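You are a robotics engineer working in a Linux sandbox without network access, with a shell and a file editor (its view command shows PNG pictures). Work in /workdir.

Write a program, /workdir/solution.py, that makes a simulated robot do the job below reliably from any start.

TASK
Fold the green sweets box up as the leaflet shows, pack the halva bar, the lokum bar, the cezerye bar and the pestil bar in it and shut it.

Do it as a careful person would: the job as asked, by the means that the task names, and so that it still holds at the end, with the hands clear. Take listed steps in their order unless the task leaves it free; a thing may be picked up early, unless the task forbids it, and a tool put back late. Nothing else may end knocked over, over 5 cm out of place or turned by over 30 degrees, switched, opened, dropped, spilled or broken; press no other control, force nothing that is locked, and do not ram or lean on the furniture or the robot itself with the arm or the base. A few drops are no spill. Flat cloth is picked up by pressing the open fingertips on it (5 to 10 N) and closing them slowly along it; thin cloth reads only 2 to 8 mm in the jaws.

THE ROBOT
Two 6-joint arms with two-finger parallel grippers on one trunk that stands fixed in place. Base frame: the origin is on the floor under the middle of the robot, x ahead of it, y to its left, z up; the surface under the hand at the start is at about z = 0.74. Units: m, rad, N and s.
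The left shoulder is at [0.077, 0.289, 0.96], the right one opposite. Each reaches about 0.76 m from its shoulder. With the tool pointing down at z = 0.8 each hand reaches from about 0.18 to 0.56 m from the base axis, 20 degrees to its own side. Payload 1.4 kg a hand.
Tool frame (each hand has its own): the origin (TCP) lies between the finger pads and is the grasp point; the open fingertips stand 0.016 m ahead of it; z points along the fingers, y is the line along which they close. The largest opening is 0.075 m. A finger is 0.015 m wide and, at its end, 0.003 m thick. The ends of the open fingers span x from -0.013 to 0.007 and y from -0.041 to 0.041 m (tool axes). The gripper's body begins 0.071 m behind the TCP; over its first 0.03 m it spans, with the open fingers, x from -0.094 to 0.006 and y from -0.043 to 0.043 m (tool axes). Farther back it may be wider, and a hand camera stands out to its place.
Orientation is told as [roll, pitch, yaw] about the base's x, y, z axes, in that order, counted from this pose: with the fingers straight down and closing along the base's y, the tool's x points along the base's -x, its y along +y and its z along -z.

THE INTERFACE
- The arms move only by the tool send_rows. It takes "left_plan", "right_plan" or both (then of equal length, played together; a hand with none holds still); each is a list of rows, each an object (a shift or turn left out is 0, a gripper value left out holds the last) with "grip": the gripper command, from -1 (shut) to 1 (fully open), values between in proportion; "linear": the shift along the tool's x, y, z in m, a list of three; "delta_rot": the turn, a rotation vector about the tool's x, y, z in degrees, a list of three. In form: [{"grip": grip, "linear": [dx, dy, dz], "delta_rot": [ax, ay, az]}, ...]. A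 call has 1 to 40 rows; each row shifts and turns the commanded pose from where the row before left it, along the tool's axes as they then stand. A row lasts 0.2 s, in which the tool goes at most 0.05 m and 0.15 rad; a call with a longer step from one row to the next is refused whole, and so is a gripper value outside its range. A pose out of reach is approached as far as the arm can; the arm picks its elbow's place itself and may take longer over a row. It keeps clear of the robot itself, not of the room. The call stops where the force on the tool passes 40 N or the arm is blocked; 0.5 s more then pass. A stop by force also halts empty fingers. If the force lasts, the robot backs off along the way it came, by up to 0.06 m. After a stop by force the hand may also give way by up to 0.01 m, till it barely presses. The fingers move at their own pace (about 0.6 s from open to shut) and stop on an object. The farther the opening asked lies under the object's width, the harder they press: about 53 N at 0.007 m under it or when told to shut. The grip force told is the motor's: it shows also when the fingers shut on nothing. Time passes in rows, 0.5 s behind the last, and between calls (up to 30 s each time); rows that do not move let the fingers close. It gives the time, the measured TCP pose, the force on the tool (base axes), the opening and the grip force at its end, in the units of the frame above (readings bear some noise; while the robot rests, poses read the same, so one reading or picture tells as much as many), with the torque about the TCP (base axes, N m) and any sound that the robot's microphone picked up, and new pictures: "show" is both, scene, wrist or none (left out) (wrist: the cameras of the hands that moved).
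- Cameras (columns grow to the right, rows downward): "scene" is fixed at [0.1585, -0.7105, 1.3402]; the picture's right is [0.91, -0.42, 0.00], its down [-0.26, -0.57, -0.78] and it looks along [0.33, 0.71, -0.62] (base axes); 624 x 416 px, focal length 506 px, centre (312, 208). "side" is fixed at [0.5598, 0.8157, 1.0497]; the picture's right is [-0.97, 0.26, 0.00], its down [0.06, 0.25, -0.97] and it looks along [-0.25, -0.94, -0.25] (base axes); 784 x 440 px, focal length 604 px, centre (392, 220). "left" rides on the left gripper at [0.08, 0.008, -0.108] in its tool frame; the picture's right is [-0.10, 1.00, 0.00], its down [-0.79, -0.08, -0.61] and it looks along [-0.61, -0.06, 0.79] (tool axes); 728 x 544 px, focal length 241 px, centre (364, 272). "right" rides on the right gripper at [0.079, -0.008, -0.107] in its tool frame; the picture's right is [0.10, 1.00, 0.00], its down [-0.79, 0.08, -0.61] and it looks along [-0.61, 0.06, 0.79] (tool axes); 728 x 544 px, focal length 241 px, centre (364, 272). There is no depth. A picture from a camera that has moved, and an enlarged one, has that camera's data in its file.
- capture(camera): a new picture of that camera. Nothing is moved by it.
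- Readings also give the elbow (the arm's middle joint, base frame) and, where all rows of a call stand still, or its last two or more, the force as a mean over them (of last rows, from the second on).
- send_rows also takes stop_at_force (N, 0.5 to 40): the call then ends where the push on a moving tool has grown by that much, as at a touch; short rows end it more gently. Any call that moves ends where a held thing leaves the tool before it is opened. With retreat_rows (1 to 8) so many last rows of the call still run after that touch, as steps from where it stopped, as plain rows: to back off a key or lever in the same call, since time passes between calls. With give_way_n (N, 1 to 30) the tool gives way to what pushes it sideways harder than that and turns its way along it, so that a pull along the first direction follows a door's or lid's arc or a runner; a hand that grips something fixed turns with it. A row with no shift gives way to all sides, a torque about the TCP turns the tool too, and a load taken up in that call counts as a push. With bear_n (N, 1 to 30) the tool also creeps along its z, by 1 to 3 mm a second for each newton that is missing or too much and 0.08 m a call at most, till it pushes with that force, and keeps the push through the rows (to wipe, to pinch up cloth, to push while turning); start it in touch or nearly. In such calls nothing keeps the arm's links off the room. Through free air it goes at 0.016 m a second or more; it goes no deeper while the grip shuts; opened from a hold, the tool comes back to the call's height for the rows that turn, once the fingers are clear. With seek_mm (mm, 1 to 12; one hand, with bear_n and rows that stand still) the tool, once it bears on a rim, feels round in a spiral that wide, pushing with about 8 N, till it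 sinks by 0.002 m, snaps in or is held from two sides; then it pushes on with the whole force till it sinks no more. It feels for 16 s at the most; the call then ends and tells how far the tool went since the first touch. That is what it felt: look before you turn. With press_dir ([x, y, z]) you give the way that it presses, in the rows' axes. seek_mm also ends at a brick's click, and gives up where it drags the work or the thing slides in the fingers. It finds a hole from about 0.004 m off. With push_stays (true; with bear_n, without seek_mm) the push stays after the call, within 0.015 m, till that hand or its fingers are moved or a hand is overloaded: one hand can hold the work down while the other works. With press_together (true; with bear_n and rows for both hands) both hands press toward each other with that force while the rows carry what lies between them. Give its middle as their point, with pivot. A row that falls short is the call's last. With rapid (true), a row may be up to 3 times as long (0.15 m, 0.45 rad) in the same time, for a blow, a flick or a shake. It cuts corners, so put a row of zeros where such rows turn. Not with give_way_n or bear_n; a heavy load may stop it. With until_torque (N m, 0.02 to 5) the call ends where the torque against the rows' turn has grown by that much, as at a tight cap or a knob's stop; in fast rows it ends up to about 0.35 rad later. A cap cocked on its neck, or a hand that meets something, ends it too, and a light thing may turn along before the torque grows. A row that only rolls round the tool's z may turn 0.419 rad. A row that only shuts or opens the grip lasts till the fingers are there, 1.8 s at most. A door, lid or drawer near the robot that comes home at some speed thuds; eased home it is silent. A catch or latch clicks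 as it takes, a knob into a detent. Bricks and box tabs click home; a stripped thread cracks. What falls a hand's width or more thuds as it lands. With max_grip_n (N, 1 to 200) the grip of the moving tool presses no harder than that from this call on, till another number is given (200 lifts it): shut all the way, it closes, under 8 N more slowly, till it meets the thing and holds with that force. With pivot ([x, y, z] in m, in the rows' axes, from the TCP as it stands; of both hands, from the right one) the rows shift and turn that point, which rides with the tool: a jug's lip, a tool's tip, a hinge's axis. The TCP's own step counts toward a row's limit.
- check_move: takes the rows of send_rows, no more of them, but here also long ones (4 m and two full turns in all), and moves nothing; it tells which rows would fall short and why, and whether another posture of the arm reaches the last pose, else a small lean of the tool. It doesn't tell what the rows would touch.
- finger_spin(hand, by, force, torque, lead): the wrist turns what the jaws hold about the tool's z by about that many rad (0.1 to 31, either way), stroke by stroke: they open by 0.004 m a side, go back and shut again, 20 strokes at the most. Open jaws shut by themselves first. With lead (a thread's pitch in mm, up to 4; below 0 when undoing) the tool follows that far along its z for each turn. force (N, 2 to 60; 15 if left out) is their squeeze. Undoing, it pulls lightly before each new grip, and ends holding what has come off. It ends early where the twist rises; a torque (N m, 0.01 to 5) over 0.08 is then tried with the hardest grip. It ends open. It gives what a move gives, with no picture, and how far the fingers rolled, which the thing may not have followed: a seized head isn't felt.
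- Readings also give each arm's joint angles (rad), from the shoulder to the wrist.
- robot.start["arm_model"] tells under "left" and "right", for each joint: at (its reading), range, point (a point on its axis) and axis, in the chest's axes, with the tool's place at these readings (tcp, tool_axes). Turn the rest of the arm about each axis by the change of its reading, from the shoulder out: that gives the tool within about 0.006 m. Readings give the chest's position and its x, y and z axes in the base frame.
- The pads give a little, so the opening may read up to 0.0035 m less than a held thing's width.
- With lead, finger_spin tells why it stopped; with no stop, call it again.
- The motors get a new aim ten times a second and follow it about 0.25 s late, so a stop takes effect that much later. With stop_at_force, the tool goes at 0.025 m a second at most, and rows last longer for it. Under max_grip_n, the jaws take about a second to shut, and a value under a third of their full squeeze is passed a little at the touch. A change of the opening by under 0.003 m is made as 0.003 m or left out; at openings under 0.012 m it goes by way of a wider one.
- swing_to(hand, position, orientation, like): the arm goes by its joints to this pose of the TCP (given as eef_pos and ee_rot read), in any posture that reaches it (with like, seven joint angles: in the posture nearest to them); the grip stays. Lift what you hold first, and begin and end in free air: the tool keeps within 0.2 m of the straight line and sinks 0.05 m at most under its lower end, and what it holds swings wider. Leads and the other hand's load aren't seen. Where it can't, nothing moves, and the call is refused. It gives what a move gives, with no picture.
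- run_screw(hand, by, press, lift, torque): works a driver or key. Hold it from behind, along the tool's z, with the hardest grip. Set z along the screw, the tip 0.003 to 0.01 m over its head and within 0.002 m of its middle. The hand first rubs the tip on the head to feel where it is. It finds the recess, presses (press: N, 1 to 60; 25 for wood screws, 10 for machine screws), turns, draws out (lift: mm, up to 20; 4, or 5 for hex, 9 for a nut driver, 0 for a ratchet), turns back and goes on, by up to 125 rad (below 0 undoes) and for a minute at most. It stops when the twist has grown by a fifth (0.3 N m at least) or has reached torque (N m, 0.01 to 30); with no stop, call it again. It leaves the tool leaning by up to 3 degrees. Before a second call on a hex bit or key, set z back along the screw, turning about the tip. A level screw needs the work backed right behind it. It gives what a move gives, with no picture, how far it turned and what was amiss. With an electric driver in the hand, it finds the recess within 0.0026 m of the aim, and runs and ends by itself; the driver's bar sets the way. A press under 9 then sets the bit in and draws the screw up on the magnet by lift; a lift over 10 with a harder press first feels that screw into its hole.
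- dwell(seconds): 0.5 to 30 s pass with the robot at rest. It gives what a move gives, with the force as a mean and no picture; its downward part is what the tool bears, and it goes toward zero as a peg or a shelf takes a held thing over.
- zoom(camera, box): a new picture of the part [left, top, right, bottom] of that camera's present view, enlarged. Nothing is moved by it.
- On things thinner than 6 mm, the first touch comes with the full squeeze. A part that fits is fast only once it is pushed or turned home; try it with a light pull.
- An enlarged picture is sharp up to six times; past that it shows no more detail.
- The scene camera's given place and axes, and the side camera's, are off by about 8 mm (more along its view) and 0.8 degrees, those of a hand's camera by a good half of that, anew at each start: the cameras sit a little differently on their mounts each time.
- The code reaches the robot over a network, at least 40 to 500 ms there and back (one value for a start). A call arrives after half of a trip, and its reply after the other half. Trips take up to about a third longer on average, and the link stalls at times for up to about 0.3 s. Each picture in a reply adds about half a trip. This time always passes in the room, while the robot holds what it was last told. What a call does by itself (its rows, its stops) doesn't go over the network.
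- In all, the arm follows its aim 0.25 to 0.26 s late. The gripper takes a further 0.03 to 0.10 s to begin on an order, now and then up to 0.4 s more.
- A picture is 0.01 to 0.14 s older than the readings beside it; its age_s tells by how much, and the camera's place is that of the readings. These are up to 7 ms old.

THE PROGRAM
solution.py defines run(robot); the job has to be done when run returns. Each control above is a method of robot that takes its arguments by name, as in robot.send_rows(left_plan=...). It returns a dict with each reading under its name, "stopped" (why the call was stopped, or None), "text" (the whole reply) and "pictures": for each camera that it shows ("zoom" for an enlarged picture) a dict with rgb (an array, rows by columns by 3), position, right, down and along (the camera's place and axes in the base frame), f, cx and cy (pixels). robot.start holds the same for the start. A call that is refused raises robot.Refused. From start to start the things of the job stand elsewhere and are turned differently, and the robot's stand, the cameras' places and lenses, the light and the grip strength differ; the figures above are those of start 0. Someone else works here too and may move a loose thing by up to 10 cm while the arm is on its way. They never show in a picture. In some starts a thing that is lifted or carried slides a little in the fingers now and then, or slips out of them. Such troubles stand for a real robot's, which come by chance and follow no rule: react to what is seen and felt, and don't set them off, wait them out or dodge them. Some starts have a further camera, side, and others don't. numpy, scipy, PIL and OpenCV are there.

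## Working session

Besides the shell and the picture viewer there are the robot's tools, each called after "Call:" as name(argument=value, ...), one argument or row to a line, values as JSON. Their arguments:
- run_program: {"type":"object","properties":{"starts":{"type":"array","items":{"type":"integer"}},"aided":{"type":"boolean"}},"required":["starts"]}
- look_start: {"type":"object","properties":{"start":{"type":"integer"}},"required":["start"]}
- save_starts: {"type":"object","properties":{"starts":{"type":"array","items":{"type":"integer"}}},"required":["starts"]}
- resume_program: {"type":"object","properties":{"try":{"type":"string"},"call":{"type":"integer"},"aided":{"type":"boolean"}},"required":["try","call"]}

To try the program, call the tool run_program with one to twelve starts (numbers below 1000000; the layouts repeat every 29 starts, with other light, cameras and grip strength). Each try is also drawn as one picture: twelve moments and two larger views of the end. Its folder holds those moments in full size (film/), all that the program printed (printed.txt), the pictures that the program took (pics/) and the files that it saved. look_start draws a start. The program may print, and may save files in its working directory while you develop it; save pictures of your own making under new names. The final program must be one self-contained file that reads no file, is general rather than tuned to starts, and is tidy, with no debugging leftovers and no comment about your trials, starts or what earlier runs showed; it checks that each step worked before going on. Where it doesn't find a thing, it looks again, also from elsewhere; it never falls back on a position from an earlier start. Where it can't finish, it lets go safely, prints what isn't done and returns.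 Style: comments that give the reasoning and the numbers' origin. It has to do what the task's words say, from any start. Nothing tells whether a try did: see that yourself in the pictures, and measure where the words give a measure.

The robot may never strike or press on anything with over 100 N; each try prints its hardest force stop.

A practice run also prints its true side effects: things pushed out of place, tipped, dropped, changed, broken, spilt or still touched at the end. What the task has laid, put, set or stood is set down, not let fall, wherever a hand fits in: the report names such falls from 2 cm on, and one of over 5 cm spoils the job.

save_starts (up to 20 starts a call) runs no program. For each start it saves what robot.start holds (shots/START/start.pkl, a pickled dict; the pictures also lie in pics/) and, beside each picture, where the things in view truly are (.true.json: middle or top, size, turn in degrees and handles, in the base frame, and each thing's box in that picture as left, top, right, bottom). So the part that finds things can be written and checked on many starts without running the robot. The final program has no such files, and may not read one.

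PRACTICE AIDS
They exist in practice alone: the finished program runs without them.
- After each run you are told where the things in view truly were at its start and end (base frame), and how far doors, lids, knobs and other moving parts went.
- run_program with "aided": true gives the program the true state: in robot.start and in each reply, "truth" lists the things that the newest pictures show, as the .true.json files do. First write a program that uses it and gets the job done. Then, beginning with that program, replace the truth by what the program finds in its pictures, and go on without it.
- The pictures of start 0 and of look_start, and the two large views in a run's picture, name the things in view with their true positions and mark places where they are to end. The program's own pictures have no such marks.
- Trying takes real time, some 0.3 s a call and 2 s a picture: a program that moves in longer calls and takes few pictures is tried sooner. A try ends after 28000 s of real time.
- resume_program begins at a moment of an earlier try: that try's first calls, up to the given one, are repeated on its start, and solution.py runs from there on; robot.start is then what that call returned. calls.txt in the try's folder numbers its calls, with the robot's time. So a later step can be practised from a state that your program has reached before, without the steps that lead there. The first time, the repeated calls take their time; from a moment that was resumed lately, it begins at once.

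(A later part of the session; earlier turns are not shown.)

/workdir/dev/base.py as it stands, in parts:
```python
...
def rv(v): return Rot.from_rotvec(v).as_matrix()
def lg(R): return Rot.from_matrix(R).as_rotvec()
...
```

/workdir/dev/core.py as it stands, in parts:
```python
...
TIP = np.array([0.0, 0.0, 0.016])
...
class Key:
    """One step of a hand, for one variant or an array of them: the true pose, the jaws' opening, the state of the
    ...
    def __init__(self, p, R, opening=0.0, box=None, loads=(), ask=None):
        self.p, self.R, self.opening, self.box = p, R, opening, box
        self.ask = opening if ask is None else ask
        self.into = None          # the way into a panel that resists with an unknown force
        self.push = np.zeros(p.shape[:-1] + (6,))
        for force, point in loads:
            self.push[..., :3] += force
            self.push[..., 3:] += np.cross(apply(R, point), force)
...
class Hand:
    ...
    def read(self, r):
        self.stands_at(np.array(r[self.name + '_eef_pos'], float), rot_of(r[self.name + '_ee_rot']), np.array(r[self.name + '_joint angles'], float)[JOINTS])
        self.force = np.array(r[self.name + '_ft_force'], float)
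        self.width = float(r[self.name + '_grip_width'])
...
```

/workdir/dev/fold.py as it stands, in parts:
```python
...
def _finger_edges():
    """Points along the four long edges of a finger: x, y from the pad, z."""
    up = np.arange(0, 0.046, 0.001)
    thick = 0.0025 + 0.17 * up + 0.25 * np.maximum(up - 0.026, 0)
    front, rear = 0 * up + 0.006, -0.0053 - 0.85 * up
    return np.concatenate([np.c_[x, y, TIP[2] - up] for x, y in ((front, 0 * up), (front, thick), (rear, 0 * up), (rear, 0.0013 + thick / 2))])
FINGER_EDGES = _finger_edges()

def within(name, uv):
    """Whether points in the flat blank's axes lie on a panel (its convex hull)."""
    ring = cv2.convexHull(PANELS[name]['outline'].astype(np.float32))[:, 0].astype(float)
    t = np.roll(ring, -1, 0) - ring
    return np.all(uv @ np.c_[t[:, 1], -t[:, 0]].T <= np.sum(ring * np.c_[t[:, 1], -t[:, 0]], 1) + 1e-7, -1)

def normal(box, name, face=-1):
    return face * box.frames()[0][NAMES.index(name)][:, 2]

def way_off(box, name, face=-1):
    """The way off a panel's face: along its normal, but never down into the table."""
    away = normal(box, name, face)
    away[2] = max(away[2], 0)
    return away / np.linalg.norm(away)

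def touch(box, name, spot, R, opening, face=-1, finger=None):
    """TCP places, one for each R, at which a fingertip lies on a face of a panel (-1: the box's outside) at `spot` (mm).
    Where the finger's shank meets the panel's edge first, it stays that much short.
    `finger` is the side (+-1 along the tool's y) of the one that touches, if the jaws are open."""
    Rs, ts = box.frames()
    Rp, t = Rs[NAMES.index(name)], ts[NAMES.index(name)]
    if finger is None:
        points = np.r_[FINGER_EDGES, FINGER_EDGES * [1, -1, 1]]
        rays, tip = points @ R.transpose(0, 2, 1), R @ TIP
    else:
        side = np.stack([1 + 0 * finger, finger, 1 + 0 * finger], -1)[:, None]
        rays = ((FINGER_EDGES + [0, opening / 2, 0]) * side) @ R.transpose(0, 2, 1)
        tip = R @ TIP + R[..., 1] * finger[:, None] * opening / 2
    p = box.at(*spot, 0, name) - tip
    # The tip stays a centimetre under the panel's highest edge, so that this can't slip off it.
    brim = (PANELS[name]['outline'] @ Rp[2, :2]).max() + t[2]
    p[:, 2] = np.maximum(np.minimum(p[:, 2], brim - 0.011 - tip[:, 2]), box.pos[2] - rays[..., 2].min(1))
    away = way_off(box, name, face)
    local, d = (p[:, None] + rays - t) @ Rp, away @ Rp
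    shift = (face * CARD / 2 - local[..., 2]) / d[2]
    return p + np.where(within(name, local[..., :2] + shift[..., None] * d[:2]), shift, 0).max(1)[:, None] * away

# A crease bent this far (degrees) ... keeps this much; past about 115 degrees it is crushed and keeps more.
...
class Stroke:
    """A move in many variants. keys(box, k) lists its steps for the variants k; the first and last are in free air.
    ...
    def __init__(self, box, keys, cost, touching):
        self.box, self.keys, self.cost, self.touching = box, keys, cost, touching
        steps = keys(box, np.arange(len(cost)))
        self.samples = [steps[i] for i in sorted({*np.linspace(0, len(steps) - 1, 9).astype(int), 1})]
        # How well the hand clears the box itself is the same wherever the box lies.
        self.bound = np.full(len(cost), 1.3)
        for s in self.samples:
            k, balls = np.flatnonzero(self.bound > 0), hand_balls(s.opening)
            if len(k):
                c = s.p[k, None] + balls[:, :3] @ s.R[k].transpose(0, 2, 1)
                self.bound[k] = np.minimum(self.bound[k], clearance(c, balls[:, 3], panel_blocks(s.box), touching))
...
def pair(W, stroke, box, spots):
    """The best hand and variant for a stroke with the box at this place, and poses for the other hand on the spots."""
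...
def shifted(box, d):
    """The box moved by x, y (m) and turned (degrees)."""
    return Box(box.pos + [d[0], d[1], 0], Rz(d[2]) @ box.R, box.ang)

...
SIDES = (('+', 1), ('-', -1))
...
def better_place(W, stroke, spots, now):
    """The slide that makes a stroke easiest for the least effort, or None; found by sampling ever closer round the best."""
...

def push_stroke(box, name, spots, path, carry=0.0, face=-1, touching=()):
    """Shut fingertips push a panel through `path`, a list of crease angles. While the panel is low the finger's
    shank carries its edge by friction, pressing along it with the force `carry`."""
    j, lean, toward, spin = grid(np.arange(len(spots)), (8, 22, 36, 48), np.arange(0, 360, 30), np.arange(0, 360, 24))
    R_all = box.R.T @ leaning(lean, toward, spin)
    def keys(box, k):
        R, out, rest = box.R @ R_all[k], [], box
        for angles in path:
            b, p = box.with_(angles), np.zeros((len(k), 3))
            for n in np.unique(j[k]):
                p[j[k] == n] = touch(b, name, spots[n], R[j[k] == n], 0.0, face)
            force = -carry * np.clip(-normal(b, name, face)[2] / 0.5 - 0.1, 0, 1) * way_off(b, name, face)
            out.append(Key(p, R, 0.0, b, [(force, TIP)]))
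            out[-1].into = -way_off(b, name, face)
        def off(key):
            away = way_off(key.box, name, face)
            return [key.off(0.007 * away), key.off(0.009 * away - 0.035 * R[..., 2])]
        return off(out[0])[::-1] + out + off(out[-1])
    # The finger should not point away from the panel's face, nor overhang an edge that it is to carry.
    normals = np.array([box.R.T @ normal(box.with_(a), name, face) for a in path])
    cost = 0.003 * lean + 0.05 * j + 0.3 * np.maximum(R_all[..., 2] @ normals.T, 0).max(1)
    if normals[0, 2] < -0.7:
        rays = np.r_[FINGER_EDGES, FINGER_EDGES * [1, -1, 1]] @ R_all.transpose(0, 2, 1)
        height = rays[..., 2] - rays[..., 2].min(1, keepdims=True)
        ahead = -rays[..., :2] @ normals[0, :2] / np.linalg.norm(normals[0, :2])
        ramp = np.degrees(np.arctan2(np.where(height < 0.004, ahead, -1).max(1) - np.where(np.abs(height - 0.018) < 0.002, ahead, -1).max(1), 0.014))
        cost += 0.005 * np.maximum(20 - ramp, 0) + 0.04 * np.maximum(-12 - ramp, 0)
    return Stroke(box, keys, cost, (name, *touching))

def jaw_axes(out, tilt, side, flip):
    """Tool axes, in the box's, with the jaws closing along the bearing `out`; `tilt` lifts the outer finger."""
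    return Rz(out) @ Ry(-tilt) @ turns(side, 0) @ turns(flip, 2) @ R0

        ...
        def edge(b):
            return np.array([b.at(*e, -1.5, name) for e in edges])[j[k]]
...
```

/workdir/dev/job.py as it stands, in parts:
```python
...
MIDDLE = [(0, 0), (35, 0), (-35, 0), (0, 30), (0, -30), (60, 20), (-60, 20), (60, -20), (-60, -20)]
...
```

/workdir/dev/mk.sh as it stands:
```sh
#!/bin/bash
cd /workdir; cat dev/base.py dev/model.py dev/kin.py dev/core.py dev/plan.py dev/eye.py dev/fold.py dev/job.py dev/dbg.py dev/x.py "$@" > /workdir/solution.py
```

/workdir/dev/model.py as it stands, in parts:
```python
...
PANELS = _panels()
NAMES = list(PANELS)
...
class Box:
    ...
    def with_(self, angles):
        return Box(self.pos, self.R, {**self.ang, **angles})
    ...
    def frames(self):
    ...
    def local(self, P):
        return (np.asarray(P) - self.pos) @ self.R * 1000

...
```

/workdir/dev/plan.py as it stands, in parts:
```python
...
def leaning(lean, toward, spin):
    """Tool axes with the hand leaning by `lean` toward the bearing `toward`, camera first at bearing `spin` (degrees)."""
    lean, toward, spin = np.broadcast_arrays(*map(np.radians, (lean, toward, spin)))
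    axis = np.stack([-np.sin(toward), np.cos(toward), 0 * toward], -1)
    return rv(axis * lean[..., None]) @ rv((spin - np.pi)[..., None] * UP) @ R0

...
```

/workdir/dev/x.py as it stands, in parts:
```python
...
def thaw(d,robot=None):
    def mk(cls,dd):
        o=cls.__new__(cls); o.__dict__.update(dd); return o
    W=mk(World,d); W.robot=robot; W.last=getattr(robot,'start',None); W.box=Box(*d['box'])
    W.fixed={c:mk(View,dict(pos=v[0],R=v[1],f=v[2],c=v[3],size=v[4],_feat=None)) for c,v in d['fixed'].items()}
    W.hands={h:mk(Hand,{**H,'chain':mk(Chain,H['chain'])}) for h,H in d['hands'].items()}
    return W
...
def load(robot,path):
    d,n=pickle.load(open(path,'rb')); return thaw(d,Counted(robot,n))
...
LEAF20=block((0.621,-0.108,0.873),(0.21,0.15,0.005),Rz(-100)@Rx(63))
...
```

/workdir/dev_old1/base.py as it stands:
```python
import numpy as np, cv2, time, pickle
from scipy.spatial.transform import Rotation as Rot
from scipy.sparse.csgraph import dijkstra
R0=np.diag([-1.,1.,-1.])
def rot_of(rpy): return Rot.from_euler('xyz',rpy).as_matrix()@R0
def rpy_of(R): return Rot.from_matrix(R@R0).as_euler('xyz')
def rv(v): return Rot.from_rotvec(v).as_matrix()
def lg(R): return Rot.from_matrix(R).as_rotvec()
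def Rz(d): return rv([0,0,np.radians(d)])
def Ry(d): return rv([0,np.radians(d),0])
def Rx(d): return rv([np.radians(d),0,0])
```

```bash
cd /workdir; sed -i 's/^LEAF20=.*/LEAF20=block((0.605,-0.104,0.872),(0.21,0.149,0.004),Rz(-100)@Rx(60))/' dev/x.py; python3 - <<'E'
s=open('dev/fold.py').read()
s=s.replace("""    up = np.arange(0, 0.046, 0.001)
""","""    up = np.r_[np.arange(0, 0.016, 0.001), np.arange(0.016, 0.047, 0.002)]
""")
s=s.replace("""    return p + np.where(within(name, local[..., :2] + shift[..., None] * d[:2]), shift, 0).max(1)[:, None] * away
""","""    hits = local[..., :2] + shift[..., None] * d[:2]
    shift = np.where(within(name, hits), shift, 0)
    return p + shift.max(1)[:, None] * away, hits[np.arange(len(p)), shift.argmax(1)]

def lever(name, uv):
    \"\"\"How far points of a panel are from its crease.\"\"\"
    x, y, _ = PANELS[name]['axis']
    return np.abs((uv - PANELS[name]['pivot'][:2]) @ [-y, x])
""")
s=s.replace("""`finger` is the side (+-1 along the tool's y) of the one that touches, if the jaws are open.\"\"\"""","""`finger` is the side (+-1 along the tool's y) of the one that touches, if the jaws are open.
    Also gives the places of contact in the flat blank's axes.\"\"\"""")
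a=s.index("def push_stroke");b=s.index("def jaw_axes")
s=s[:a]+'''def push_stroke(box, name, spots, path, carry=0.0, face=-1, touching=(), count=2500):
    """Shut fingertips push a panel through `path`, a list of crease angles. While the panel is low the finger's
    shank carries its edge by friction, pressing against it with the force `carry`."""
    rng = np.random.default_rng(0)
    j = rng.integers(len(spots), size=count)
    lean, toward, spin, follow = (rng.uniform(0, 1, (count, 4)) ** [0.7, 1, 1, 2] * [52, 360, 360, 0.6]).T
    R_all = box.R.T @ leaning(lean, toward, spin)
    # The hand may turn along with the panel by the share `follow`.
    turned = [lg(box.R.T @ box.with_(a).frames()[0][NAMES.index(name)] @ box.with_(path[len(path) // 3]).frames()[0][NAMES.index(name)].T @ box.R) for a in path]
    def keys(box, k):
        out = []
        for angles, turn in zip(path, turned):
            b, R = box.with_(angles), box.R @ rv(follow[k, None] * turn) @ R_all[k]
            p, uv = np.zeros((len(k), 3)), np.zeros((len(k), 2))
            for n in np.unique(j[k]):
                p[j[k] == n], uv[j[k] == n] = touch(b, name, spots[n], R[j[k] == n], 0.0, face)
            outward, away = normal(b, name, face), way_off(b, name, face)
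            key = Key(p, R, 0.0, b, [(-carry * np.clip(-outward[2] / 0.5 - 0.3, 0, 1) * away, TIP)])
            # Bad are a contact near the crease, a finger that points away from the face, and one that overhangs a low edge.
            key.into, key.cost = -away, 30 * np.maximum(lever(name, np.array(spots[0]) / 1000) - 0.004 - lever(name, uv), 0)
            key.cost += 0.3 * np.maximum(R[..., 2] @ outward, 0)
            if outward[2] < -0.6:
                rays = SHUT_EDGES @ R.transpose(0, 2, 1)
                height, ahead = rays[..., 2] - rays[..., 2].min(1, keepdims=True), -rays @ away
                ramp = np.degrees((np.where(height < 0.004, ahead, -1).max(1) - np.where(height < 0.018, ahead, -1).max(1)) / 0.014)
                key.cost += 0.004 * (25 - np.degrees(-R[..., 2] @ away)).clip(0) + 0.04 * np.maximum(-12 - ramp, 0)
            out.append(key)
        def off(key):
            return [key.off(-0.007 * key.into), key.off(-0.009 * key.into - 0.035 * key.R[..., 2])]
        return off(out[0])[::-1] + out + off(out[-1])
    return Stroke(box, keys, 0.002 * lean + 0.04 * j + 0.15 * follow, (name, *touching))

'''+s[b:]
s=s.replace("FINGER_EDGES = _finger_edges()\n","FINGER_EDGES = _finger_edges()\nSHUT_EDGES = np.r_[FINGER_EDGES, FINGER_EDGES * [1, -1, 1]]\n")
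s=s.replace("""        points = np.r_[FINGER_EDGES, FINGER_EDGES * [1, -1, 1]]
        rays, tip = points @""","""        rays, tip = SHUT_EDGES @""")
s=s.replace("""        self.box, self.keys, self.cost, self.touching = box, keys, cost, touching
        steps = keys(box, np.arange(len(cost)))
""","""        steps = keys(box, np.arange(len(cost)))
        self.box, self.keys, self.touching = box, keys, touching
        self.cost = cost + np.max([s.cost + 0 * cost for s in steps], 0)
""")
open('dev/fold.py','w').write(s)
s=open('dev/core.py').read()
s=s.replace("""        self.into = None ""","""        self.cost = 0.0
        self.into = None """)
open('dev/core.py','w').write(s)
E
cat > /tmp/t.py <<'E'
exec(open('/workdir/dev/off.py').read())
W=thaw(pickle.load(open('/workdir/runs/041_start20/state_side-.pkl','rb'))[0]); W.things['leaflet']=LEAF20
def show(st,n,spots=()):
    t=time.time(); w=pair(W,st,W.box,spots); print(n,round(w[0],2),w[1],round(time.time()-t,1),end=' ')
    if w[0]<0.55:
        t=time.time(); d=better_place(W,st,spots,w[0]); print('slide',d and np.round(d,3),round(time.time()-t,1),end=' ')
        if d: W.box=shifted(W.box,d); w=pair(W,st,W.box,spots); print('->',round(w[0],2),w[1],end='')
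    ks=st.steps(W.box,w[2]); print(' cost',st.cost[w[2]].round(2),[(k.R[:,2].round(1),k.R[:,0].round(1)) for k in (ks[2],ks[-6])])
for t,s in SIDES:
  for n,sp in(('fear'+t,(s*113,-110)),('bear'+t,(s*113,105))):
    t0=time.time(); st=push_stroke(W.box,n,[sp],[{n:a} for a in[*np.linspace(0,139,13),120,100,80]],0); print(round(time.time()-t0,1),end=' ')
    show(st,n,MIDDLE); W.box.ang[n]=85
E
python3 /tmp/t.py
```

```text
1.7 fear+ -9 None 0.0 slide [ -0.015  -0.001 -19.536] 5.5 -> 0.98 right cost 0.1 [(array([ 0.1,  0.7, -0.7]), array([-0.1, -0.7, -0.7])), (array([ 0.1,  0.7, -0.7]), array([-0.1, -0.7, -0.7]))]
1.7 bear+ -9 None 0.1 slide [-0.006  0.014 29.403] 6.8 -> 1.0 left cost 0.14 [(array([ 0.1, -0.5, -0.9]), array([-0.6,  0.7, -0.5])), (array([ 0.1, -0.5, -0.9]), array([-0.6,  0.7, -0.5]))]
1.7 fear- 1.05 right 1.7  cost 0.08 [(array([ 0.2,  0.2, -1. ]), array([-0.7,  0.7, -0. ])), (array([ 0.1,  0.1, -1. ]), array([-1. ,  0.2, -0.1]))]
1.7 bear- 0.99 left 2.8  cost 0.1 [(array([-0. , -0.1, -1. ]), array([-0.7, -0.7,  0.1])), (array([-0. , -0.1, -1. ]), array([-0.7, -0.7,  0.1]))]
```

```bash
cd /workdir; wc -l dev/*.py; cat dev/base.py dev/model.py dev/kin.py
```

```text
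    12 dev/base.py
   294 dev/core.py
    27 dev/dbg.py
    16 dev/e1.py
    30 dev/e10.py
    34 dev/e11.py
    51 dev/e12.py
    31 dev/e13.py
    39 dev/e14.py
    14 dev/e15.py
     8 dev/e16.py
    18 dev/e17.py
    28 dev/e18.py
    18 dev/e19.py
    12 dev/e2.py
    31 dev/e20.py
     9 dev/e21.py
     8 dev/e22.py
     4 dev/e23.py
     9 dev/e24.py
     3 dev/e25.py
    22 dev/e3.py
    22 dev/e4.py
    14 dev/e5.py
    18 dev/e6.py
    26 dev/e7.py
    38 dev/e8.py
    35 dev/e9.py
    41 dev/eye.py
   324 dev/fold.py
    37 dev/job.py
   111 dev/kin.py
   205 dev/model.py
    14 dev/mont.py
    29 dev/off.py
    52 dev/oldfit.py
    22 dev/outl.py
   216 dev/plan.py
    24 dev/rect.py
    14 dev/t1.py
    18 dev/t10.py
    15 dev/t11.py
    19 dev/t12.py
    16 dev/t2.py
    12 dev/t3.py
    44 dev/t4.py
    11 dev/t5.py
    28 dev/t6.py
    20 dev/t7.py
    19 dev/t8.py
    24 dev/t9.py
    88 dev/x.py
  2274 total
import numpy as np, cv2, time, pickle, itertools
from scipy.spatial.transform import Rotation as Rot
from scipy.sparse.csgraph import dijkstra
R0=np.diag([-1.,1.,-1.])
def rot_of(rpy): return Rot.from_euler('xyz',rpy).as_matrix()@R0
def rpy_of(R): return Rot.from_matrix(R@R0).as_euler('xyz')
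def rv(v): return Rot.from_rotvec(v).as_matrix()
def lg(R): return Rot.from_matrix(R).as_rotvec()
def Rz(d): return rv([0,0,np.radians(d)])
def Ry(d): return rv([0,np.radians(d),0])
def Rx(d): return rv([np.radians(d),0,0])
def apply(R, v): return (R @ np.asarray(v)[..., None])[..., 0]
# ---------------------------------------------------------------- the blank
CARD = 0.003
def _mirror(half):
    return half + [(-x, y) for x, y in reversed(half)]
def _panels():
    P = {}
    def add(name, parent, pivot, axis, outline):
        P[name] = dict(parent=parent, pivot=np.array([*pivot, 0.]) / 1000, axis=np.array([*axis, 0.]),
                       outline=np.array(outline, float) / 1000)
    add('base', None, (0, 0), (1, 0), _mirror([(96.5, -66.6), (96.5, -63.1), (96.5, 63.1), (96.5, 66.6)]))
    add('front', 'base', (0, -66.6), (-1, 0), _mirror([(96.5, -66.6), (98, -73), (98, -111.5), (93.5, -111.5)]))
    add('top', 'front', (0, -111.5), (-1, 0), _mirror([(93.5, -111.5), (93.5, -118.3)]))
    add('inner', 'top', (0, -118.3), (-1, 0), _mirror([(93.5, -118.3), (90, -159.9), (70.7, -159.9), (68, -162.9), (38, -162.9), (35.2, -159.9)]))
    add('back', 'base', (0, 66.6), (1, 0), _mirror([(96.5, 66.6), (96.5, 111.5), (92.5, 111.5)]))
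    add('lid', 'back', (0, 111.5), (1, 0), _mirror([(92.5, 111.5), (92.5, 118.4), (92.5, 227.4), (92.5, 234.5), (87.3, 234.5)]))
    add('flap', 'lid', (0, 234.5), (1, 0), _mirror([(87.3, 234.5), (75.5, 271)]))
    for tag, s in (('+', 1), ('-', -1)):
        def side(points):
            return [(s * x, y) for x, y in points]
        add('side' + tag, 'base', (s * 96.5, 0), (0, -s), side([(96.5, -63.1), (100.5, -63.1), (139.2, -63.1), (141.5, -63.1), (141.5, 63.1), (139.2, 63.1), (100.5, 63.1), (96.5, 63.1)]))
        add('fear' + tag, 'side' + tag, (0, -63.1), (-1, 0), side([(100.5, -63.1), (139.2, -63.1), (139.2, -100.8), (129.2, -120.6), (100.5, -120.6)]))
        add('bear' + tag, 'side' + tag, (0, 63.1), (1, 0), side([(100.5, 63.1), (139.2, 63.1), (139.2, 95.3), (129.7, 114.6), (100.5, 114.6)]))
        add('wing' + tag, 'lid', (s * 91.8, 0), (0, -s), side([(92.5, 118.4), (99.5, 119.6), (106, 123.5), (114.7, 132.8), (121.6, 143), (129.1, 158), (129.1, 213), (92.5, 227.4)]))
    return P
PANELS = _panels()
NAMES = list(PANELS)
HINGES = NAMES[1:]
SLOTS = [np.array([(s * 35, -57.3), (s * 72, -57.3), (s * 72, -62.6), (s * 35, -62.6)]) / 1000 for s in (1, -1)]

def _edges(step=0.005):
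    """Sample points on the outlines: panel, place, tangent, outward normal, cut (True) or crease."""
    rows = []
    rings = [(i, PANELS[n]['outline'], 1) for i, n in enumerate(NAMES)] + [(0, s, -1) for s in SLOTS]
    keys = [set() for _ in NAMES]
    for i, ring, _ in rings:
        for a, b in zip(ring, np.roll(ring, -1, 0)):
            keys[i].add(frozenset((tuple(a), tuple(b))))
    for i, ring, sense in rings:
        nxt = np.roll(ring, -1, 0)
        sense *= np.sign(np.sum(ring[:, 0] * nxt[:, 1] - ring[:, 1] * nxt[:, 0]))
        for a, b in zip(ring, nxt):
            length = np.linalg.norm(b - a)
            if length < 0.0055:
                continue
            t = (b - a) / length
            other = [j for j in range(len(NAMES)) if j != i and frozenset((tuple(a), tuple(b))) in keys[j]]
            n = max(1, int(length / step))
            for u in (np.arange(n) + 0.5) / n:
                rows.append((i, *(a + u * (b - a)), *t, sense * t[1], -sense * t[0], other[0] if other else -1))
    rows = np.array(rows)
    z = np.zeros((len(rows), 1))
    return rows[:, 0].astype(int), np.c_[rows[:, 1:3], z], np.c_[rows[:, 3:5], z], np.c_[rows[:, 5:7], z], rows[:, 7].astype(int)
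E_PANEL, E_POINT, E_TAN, E_OUT, E_OTHER = _edges()

def _label_map():
    lab = np.full((1000, 640), -1, np.int16)
    for i, n in enumerate(NAMES):
        cv2.fillPoly(lab, [np.round((PANELS[n]['outline'] + [0.16, 0.2]) * 2000 * 16).astype(np.int32)], i, shift=4)
    for s in SLOTS:
        cv2.fillPoly(lab, [np.round((s + [0.16, 0.2]) * 2000 * 16).astype(np.int32)], -1, shift=4)
    return lab
LABELS = _label_map()

def axis_turn(axis, angle):
    x, y, z = axis
    K = np.array([[0, -z, y], [z, 0, -x], [-y, x, 0]])
    return np.eye(3) + np.sin(angle) * K + (1 - np.cos(angle)) * K @ K

class Box:
    """Pose of the floor panel (its mid-plane) and the 14 crease angles in degrees."""
    def __init__(self, pos, R, angles=None):
        self.pos, self.R = np.array(pos, float), np.array(R, float)
        self.ang = dict.fromkeys(HINGES, 0.0)
        self.ang.update(angles or {})
    def copy(self, **angles):
        return Box(self.pos, self.R, {**self.ang, **angles})
    def with_(self, angles):
        return Box(self.pos, self.R, {**self.ang, **angles})
    @property
    def yaw(self):
        return np.degrees(np.arctan2(self.R[1, 0], self.R[0, 0]))
    def frames(self):
        Rs, ts = [self.R], [self.pos]
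        for n in HINGES:
            p = PANELS[n]
            j = NAMES.index(p['parent'])
            Q = axis_turn(p['axis'], np.radians(self.ang[n]))
            Rs.append(Rs[j] @ Q)
            ts.append(ts[j] + Rs[j] @ (p['pivot'] - Q @ p['pivot']))
        return np.array(Rs), np.array(ts)
    def at(self, x, y, z=0.0, panel='base'):
        """Base-frame place of a point given in mm in the flat blank's axes, riding on a panel."""
        Rs, ts = self.frames()
        i = NAMES.index(panel)
        return ts[i] + Rs[i] @ (np.array([x, y, z]) / 1000)
    def local(self, P):
        return (np.asarray(P) - self.pos) @ self.R * 1000

def first_hit(frames, eye, rays):
    """For rays from eye: the parameter and the panel of the nearest hit (inf and -1 for none)."""
    best, who = np.full(len(rays), np.inf), np.full(len(rays), -1)
    for i, (R, t) in enumerate(zip(*frames)):
        o, d = (eye - t) @ R, rays @ R
        with np.errstate(divide='ignore', invalid='ignore'):
            s = np.nan_to_num(-o[2] / d[:, 2], nan=-1, posinf=-1, neginf=-1)
        ij = np.clip((o[:2] + s[:, None] * d[:, :2] + [0.16, 0.2]) * 2000 + 0.5, 0, [639, 999]).astype(int)
        hit = (LABELS[ij[:, 1], ij[:, 0]] == i) & (s > 0) & (s < best)
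        best[hit], who[hit] = s[hit], i
    return best, who

class View:
    """A picture with its camera; R's columns are the camera's right, down and along."""
    def __init__(self, pic):
        self.rgb = np.asarray(pic['rgb'])
        self.pos = np.array(pic['position'], float)
        self.R = Rot.from_matrix(np.array([pic['right'], pic['down'], pic['along']], float).T).as_matrix()
        self.f, self.c = float(pic['f']), np.array([pic['cx'], pic['cy']], float) - 0.5
        self.size = np.array(self.rgb.shape[1::-1])
        self._feat, self.balls = None, (np.zeros((0, 3)), np.zeros(0))
    def hidden(self, P):
        """Whether an arm is in the way of each point."""
        c, r = self.balls[0] - self.pos, self.balls[1] + 0.003
        far = np.linalg.norm(c, axis=1) > r + 0.03
        c, r, d = c[far], r[far], np.linalg.norm(P - self.pos, axis=1, keepdims=True)
        along = (P - self.pos) / d @ c.T
        return np.any((along > 0) & (along < d) & (np.sum(c * c, 1) - along ** 2 < r * r), 1)
    def project(self, P):
        q = (np.asarray(P) - self.pos) @ self.R
        return self.c + self.f * q[..., :2] / np.maximum(q[..., 2:], 1e-3), q[..., 2]
    def rays(self, uv):
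        uv = np.asarray(uv, float)
        return np.concatenate([(uv - self.c) / self.f, np.ones(uv.shape[:-1] + (1,))], -1) @ self.R.T
    def on_plane(self, uv, z):
        d = self.rays(uv)
        return self.pos + d * ((z - self.pos[2]) / d[..., 2:])
    @property
    def feat(self):
        """Per pixel: greenness (card about 0.25, wood under -0.05, grey 0) and log brightness."""
        if self._feat is None:
            im = cv2.GaussianBlur(self.rgb.astype(np.float32), (0, 0), 0.7)
            r, g, b = im[..., 0], im[..., 1], im[..., 2]
            green = np.minimum(g - r, 2 * (g - b) + 0.15 * g) / (g + r + 12)
            self._feat = np.dstack([green, np.log(g + 6)])
        return self._feat
    def sample(self, uv):
        uv = uv.astype(np.float32)
        return cv2.remap(self.feat, uv[..., 0], uv[..., 1], cv2.INTER_LINEAR, borderMode=cv2.BORDER_REPLICATE)

def visible_edges(box, view):
    """Outline samples that the view can see, each on the card's face that looks at the camera."""
    Rs, ts = frames = box.frames()
    R, t = Rs[E_PANEL], ts[E_PANEL]
    mid = t + np.einsum('nij,nj->ni', R, E_POINT)
    ray = mid - view.pos
    dist = np.linalg.norm(ray, axis=1)
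    facing = -np.einsum('ni,ni->n', R[:, :, 2], ray) / dist
    flat = E_POINT + np.sign(facing)[:, None] * [0, 0, CARD / 2]
    P = t + np.einsum('nij,nj->ni', R, flat)
    uv, depth = view.project(P)
    tan = view.project(P + 0.001 * np.einsum('nij,nj->ni', R, E_TAN))[0] - uv
    out = view.project(P + 0.001 * np.einsum('nij,nj->ni', R, E_OUT))[0] - uv
    normal = np.c_[tan[:, 1], -tan[:, 0]] / (np.linalg.norm(tan, axis=1, keepdims=True) + 1e-9)
    normal *= np.sign(np.sum(normal * out, 1))[:, None]
    ok = (depth > 0.03) & (np.abs(facing) > 0.1) & np.all((uv > 3) & (uv < view.size - 4), 1)
    # A crease counts only where it is a silhouette: its two panels show opposite faces.
    Ro = Rs[E_OTHER]
    ok &= (E_OTHER < 0) | (np.sign(facing) != np.sign(-np.einsum('ni,ni->n', Ro[:, :, 2], ray)))
    inside = t + np.einsum('nij,nj->ni', R, flat - 0.0015 * E_OUT)
    s, who = first_hit(frames, view.pos, inside - view.pos)
    ok &= ((s > 0.995) | (who == E_PANEL)) & ~view.hidden(P)
    px_per_m = view.f / np.maximum(depth, 0.03)
    behind = first_hit(frames, view.pos, view.rays(uv + normal * (0.0022 * px_per_m)[:, None]))[1]
    # Where the cut side of the card shows, it is a brown line even against green.
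    cut_shows = (E_OTHER < 0) * np.maximum(0, -np.einsum('nij,nj,ni->n', R, E_OUT, ray) / dist) * CARD * px_per_m
    k = np.flatnonzero(ok)
    return dict(k=k, flat=flat[k], uv=uv[k], normal=normal[k], scale=px_per_m[k], behind=behind[k], cut=cut_shows[k])

def find_edges(view, e, reach):
    """Along each sample's normal, the nearest clear end of the green face within reach (m)."""
    n = len(e['k'])
    if n == 0:
        return np.zeros(0), np.zeros(0)
    half = np.maximum(reach * e['scale'], 3.0)
    N = int(np.clip(half.max(), 6, 60))
    step = np.maximum(half / N, 0.5)
    s = np.arange(-N - 3, N + 4)[None] * step[:, None]
    uv = e['uv'][:, None] + s[..., None] * e['normal'][:, None]
    tan = np.c_[-e['normal'][:, 1], e['normal'][:, 0]][:, None] * np.maximum(1, 0.0007 * e['scale'])[:, None, None]
    F = (view.sample(uv) + view.sample(uv + tan) + view.sample(uv - tan)) / 3
    g, lum = F[..., 0], F[..., 1]
    inner, outer = (g[:, 1:-5] + g[:, :-6]) / 2, np.minimum(g[:, 5:-1], g[:, 6:])
    drop = (g[:, 1:-5] + g[:, 2:-4] - g[:, 4:-2] - g[:, 5:-1]) / 2
    shade = np.abs(lum[:, 1:-5] + lum[:, 2:-4] - lum[:, 4:-2] - lum[:, 5:-1]) / 2
    on_green = ((e['behind'] >= 0) & (e['cut'] < 1.0))[:, None]
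    score = np.where(on_green, np.maximum(drop, 0.4 * shade * (outer > 0.1)), drop) * (inner > 0.1)
    s = s[:, 3:-3]
    score *= (np.abs(s) <= half[:, None]) & np.all((uv > 0) & (uv < view.size - 1), 2)[:, 3:-3]
    peak = np.zeros_like(score, bool)
    peak[:, 1:-1] = (score[:, 1:-1] >= score[:, :-2]) & (score[:, 1:-1] > score[:, 2:]) & (score[:, 1:-1] > 0.04)
    j = np.clip(np.argmax(peak * np.minimum(score, 0.15) * (1.2 - np.abs(s) / half[:, None]), 1), 1, score.shape[1] - 2)
    i = np.arange(n)
    a, b, c = score[i, j - 1], score[i, j], score[i, j + 1]
    offset = s[i, j] + step * np.clip(0.5 * (a - c) / np.minimum(a - 2 * b + c, -1e-6), -0.5, 0.5)
    return offset, peak[i, j] * np.minimum(1, b / 0.12)

# ---------------------------------------------------------------- arm kinematics
JOINTS = [0, 1, 3, 4, 5, 6]
class Chain:
    """The six turning joints of one arm, from robot.start['arm_model']."""
    def __init__(self, start, hand):
        m = start['arm_model'][hand]
        chest = np.array(start['chest position'], float)
        self.q0 = np.array(m['at'])[JOINTS]
        self.lo, self.hi = np.array(m['range'])[JOINTS].T
        self.point = np.array(m['point'])[JOINTS] + chest
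        self.axis = np.array(m['axis'])[JOINTS]
        self.axis /= np.linalg.norm(self.axis, axis=1, keepdims=True)
        self.tcp = np.array(m['tcp']) + chest
        self.R = Rot.from_matrix(np.array(m['tool_axes']).T).as_matrix()
        # With all joints at zero the arm stands upright, which gives the link lengths.
        p, R, points, axes = self.links(np.zeros(6))
        wrist = np.array([points[5, 0], points[4, 1], points[4, 2]])
        self.side = np.sign(axes[0, 2])
        self.foot, self.shoulder, self.wrist = points[0], points[1], (wrist - p) @ R
        fore = points[3] - points[2]
        self.lengths = points[2, 2] - points[1, 2], np.hypot(fore[0], fore[2]), wrist[2] - points[3, 2]
        self.crook = np.arctan2(fore[0], fore[2])
    def links(self, q):
        """The tool's place and axes, and a point on each joint's axis and that axis, for (arrays of) joint angles."""
        R, t, points, axes = np.tile(np.eye(3), q.shape[:-1] + (1, 1)), np.zeros(q.shape[:-1] + (3,)), [], []
        for j, (p, a) in enumerate(zip(self.point, self.axis)):
            points.append(R @ p + t)
            axes.append(R @ a)
            Q = axis_turn(a, (q - self.q0)[..., j, None, None])
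            R, t = R @ Q, t + apply(R, p - Q @ p)
        return R @ self.tcp + t, R @ self.R, np.stack(points, -2), np.stack(axes, -2)
    def fk(self, q):
        return self.links(q)[:2]
    def jac(self, q):
        p, R, points, axes = self.links(q)
        return p, R, np.concatenate([np.cross(axes, p[..., None, :] - points), axes], -1).swapaxes(-1, -2)
    def loaded(self, q, push):
        """The command at which the soft joints, standing at q, exert a force and torque."""
        return q + apply(self.jac(q)[2].swapaxes(-1, -2), push) / STIFF
    def ik(self, p, R):
        """Joint angles for (arrays of) poses in closed form, the room to the nearest joint limit or
        to a stretched elbow (rad, below 0: out of reach), and elbow, wrist hinge and wrist."""
        upper, fore, hand = self.lengths
        wrist = p + R @ self.wrist
        d = wrist - self.foot
        yaw = np.arctan2(d[..., 1], d[..., 0])
        out = np.stack([np.cos(yaw), np.sin(yaw), 0 * yaw], -1)
        across, up = np.cross(UP, out), 0 * out + UP
        def dot(a, b):
            return np.sum(a * b, -1)
        def ray(angle):
            return np.sin(angle)[..., None] * out + np.cos(angle)[..., None] * up
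        x, y, z = R[..., 0], R[..., 1], R[..., 2]
        pitch = np.arctan2(dot(z, out), z[..., 2]) % (2 * np.pi)
        q5 = np.arccos(np.clip(self.side * dot(z, across), -1, 1))
        q6 = np.arctan2(-self.side * dot(y, ray(pitch + np.pi / 2)), dot(x, ray(pitch + np.pi / 2)))
        hinge = wrist - hand * ray(pitch)
        shoulder = self.foot * [1, 1, 0] + (self.shoulder[0] - self.foot[0]) * out + self.shoulder[2] * up
        a, b = dot(hinge - shoulder, out), (hinge - shoulder)[..., 2]
        cos = (a * a + b * b - upper ** 2 - fore ** 2) / (2 * upper * fore)
        bend = np.arccos(np.clip(cos, -1, 1))
        q2 = np.arctan2(a, b) - np.arctan2(fore * np.sin(bend), upper + fore * np.cos(bend))
        q3 = bend - self.crook
        q = np.stack([self.side * yaw, q2, q3, pitch - q2 - q3, q5, q6], -1)
        room = np.minimum(np.minimum(q - self.lo, self.hi - q).min(-1), np.minimum(bend - 0.35, 4 * (0.94 - cos) + 0.1))
        room = np.minimum(room, np.sin(q5) - 0.35)
        return q, room, np.stack([shoulder + upper * ray(q2), hinge, wrist, wrist - 0.07 * ray(pitch + np.pi / 2), shoulder], -2)
UP = np.array([0.0, 0.0, 1.0])
STIFF = np.array([80., 80., 80., 10., 10., 10.])

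# ---------------------------------------------------------------- shapes for keeping clear
def _finger_balls():
    """Balls (x, y from the pad, z, radius; mm) that fill one finger, a triangular plate."""
    balls = []
    for z, x0, x1, r in ((14.6, -4, 4.8, 1.4), (11, -7.5, 4.8, 1.7), (6, -11.5, 4.8, 2.2), (0, -16, 4.5, 2.8), (-8, -22, 4.5, 3.6),
                         (-17, -29, 4.5, 4.5), (-28, -38, 4, 6), (-41, -50, 2, 9), (-58, -80, -1, 14)):
        for x in np.linspace(x0, x1, int((x1 - x0) / (1.6 * r + 4)) + 2):
            balls.append((x, r + 0.05 * (16 - z), z, r))
    return balls + [(x, 26, -66, 10) for x in (-84, -60, -36, -14, 2)]
FINGER = np.array(_finger_balls()) / 1000
PALM = np.array([(x, y, -88, 19) for x in (-80, -56, -32, -8) for y in (-30, 0, 30)]
                + [(-44, 0, z, 32) for z in (-110, -135, -160, -185)] + [(-82, 0, -112, 20)]
                + [(x, 0, -126, 8) for x in (0, 20, 40, 60)] + [(90, 0, -120, 21)]) / 1000

def hand_balls(opening):
    f = FINGER + [0, opening / 2, 0, 0]
    return np.r_[f, f * [1, -1, 1, 1], PALM]

def arm_balls(p, R, joints, opening):
    """Centres (poses x balls x 3) and radii of the hand, the wrist and the forearm."""
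    b = hand_balls(opening)
    elbow, hinge, wrist, motor, shoulder = joints.transpose(1, 0, 2)
    arm = np.stack([wrist, (wrist + motor) / 2, motor, (motor + hinge) / 2] + [hinge + u * (elbow - hinge) for u in (0, 0.2, 0.4, 0.6, 0.8, 1)]
                   + [elbow + u * (shoulder - elbow) for u in (0.2, 0.4, 0.6)], 1)
    return np.concatenate([p[:, None] + b[:, :3] @ R.transpose(0, 2, 1), arm], 1), np.r_[b[:, 3], [0.04] * ARM_BALLS]

def block_gap(centres, radii, block):
    """Distance of each ball from a block given by its middle, axes and half sizes."""
    middle, R, half = block
    d = np.abs((centres - middle) @ R) - half
    return np.linalg.norm(np.maximum(d, 0), axis=-1) + np.minimum(d.max(-1), 0) - radii

def ball_gap(a, ra, b, rb):
    """Least distance between two sets of balls, for each pose."""
    d2 = np.sum(a * a, -1)[:, :, None] + np.sum(b * b, -1)[:, None] - 2 * a @ b.transpose(0, 2, 1)
    return (np.sqrt(np.maximum(d2, 0)) - ra[:, None] - rb).min((1, 2))
def block(middle, half, R=np.eye(3)):
    return np.array(middle, float), R, np.array(half, float)
TRUNK = {'plate': block((0, 0, 0.835), (0.155, 0.45, 0.048)), 'column': block((0, 0, 0.4), (0.137, 0.16, 0.4)), 'post': block((0, 0, 1.2), (0.04, 0.04, 0.35)),
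         'left': block((0.07, 0.3, 0.94), (0.06, 0.06, 0.07)), 'right': block((0.07, -0.3, 0.94), (0.06, 0.06, 0.07))}
ARM_BALLS = 13
```

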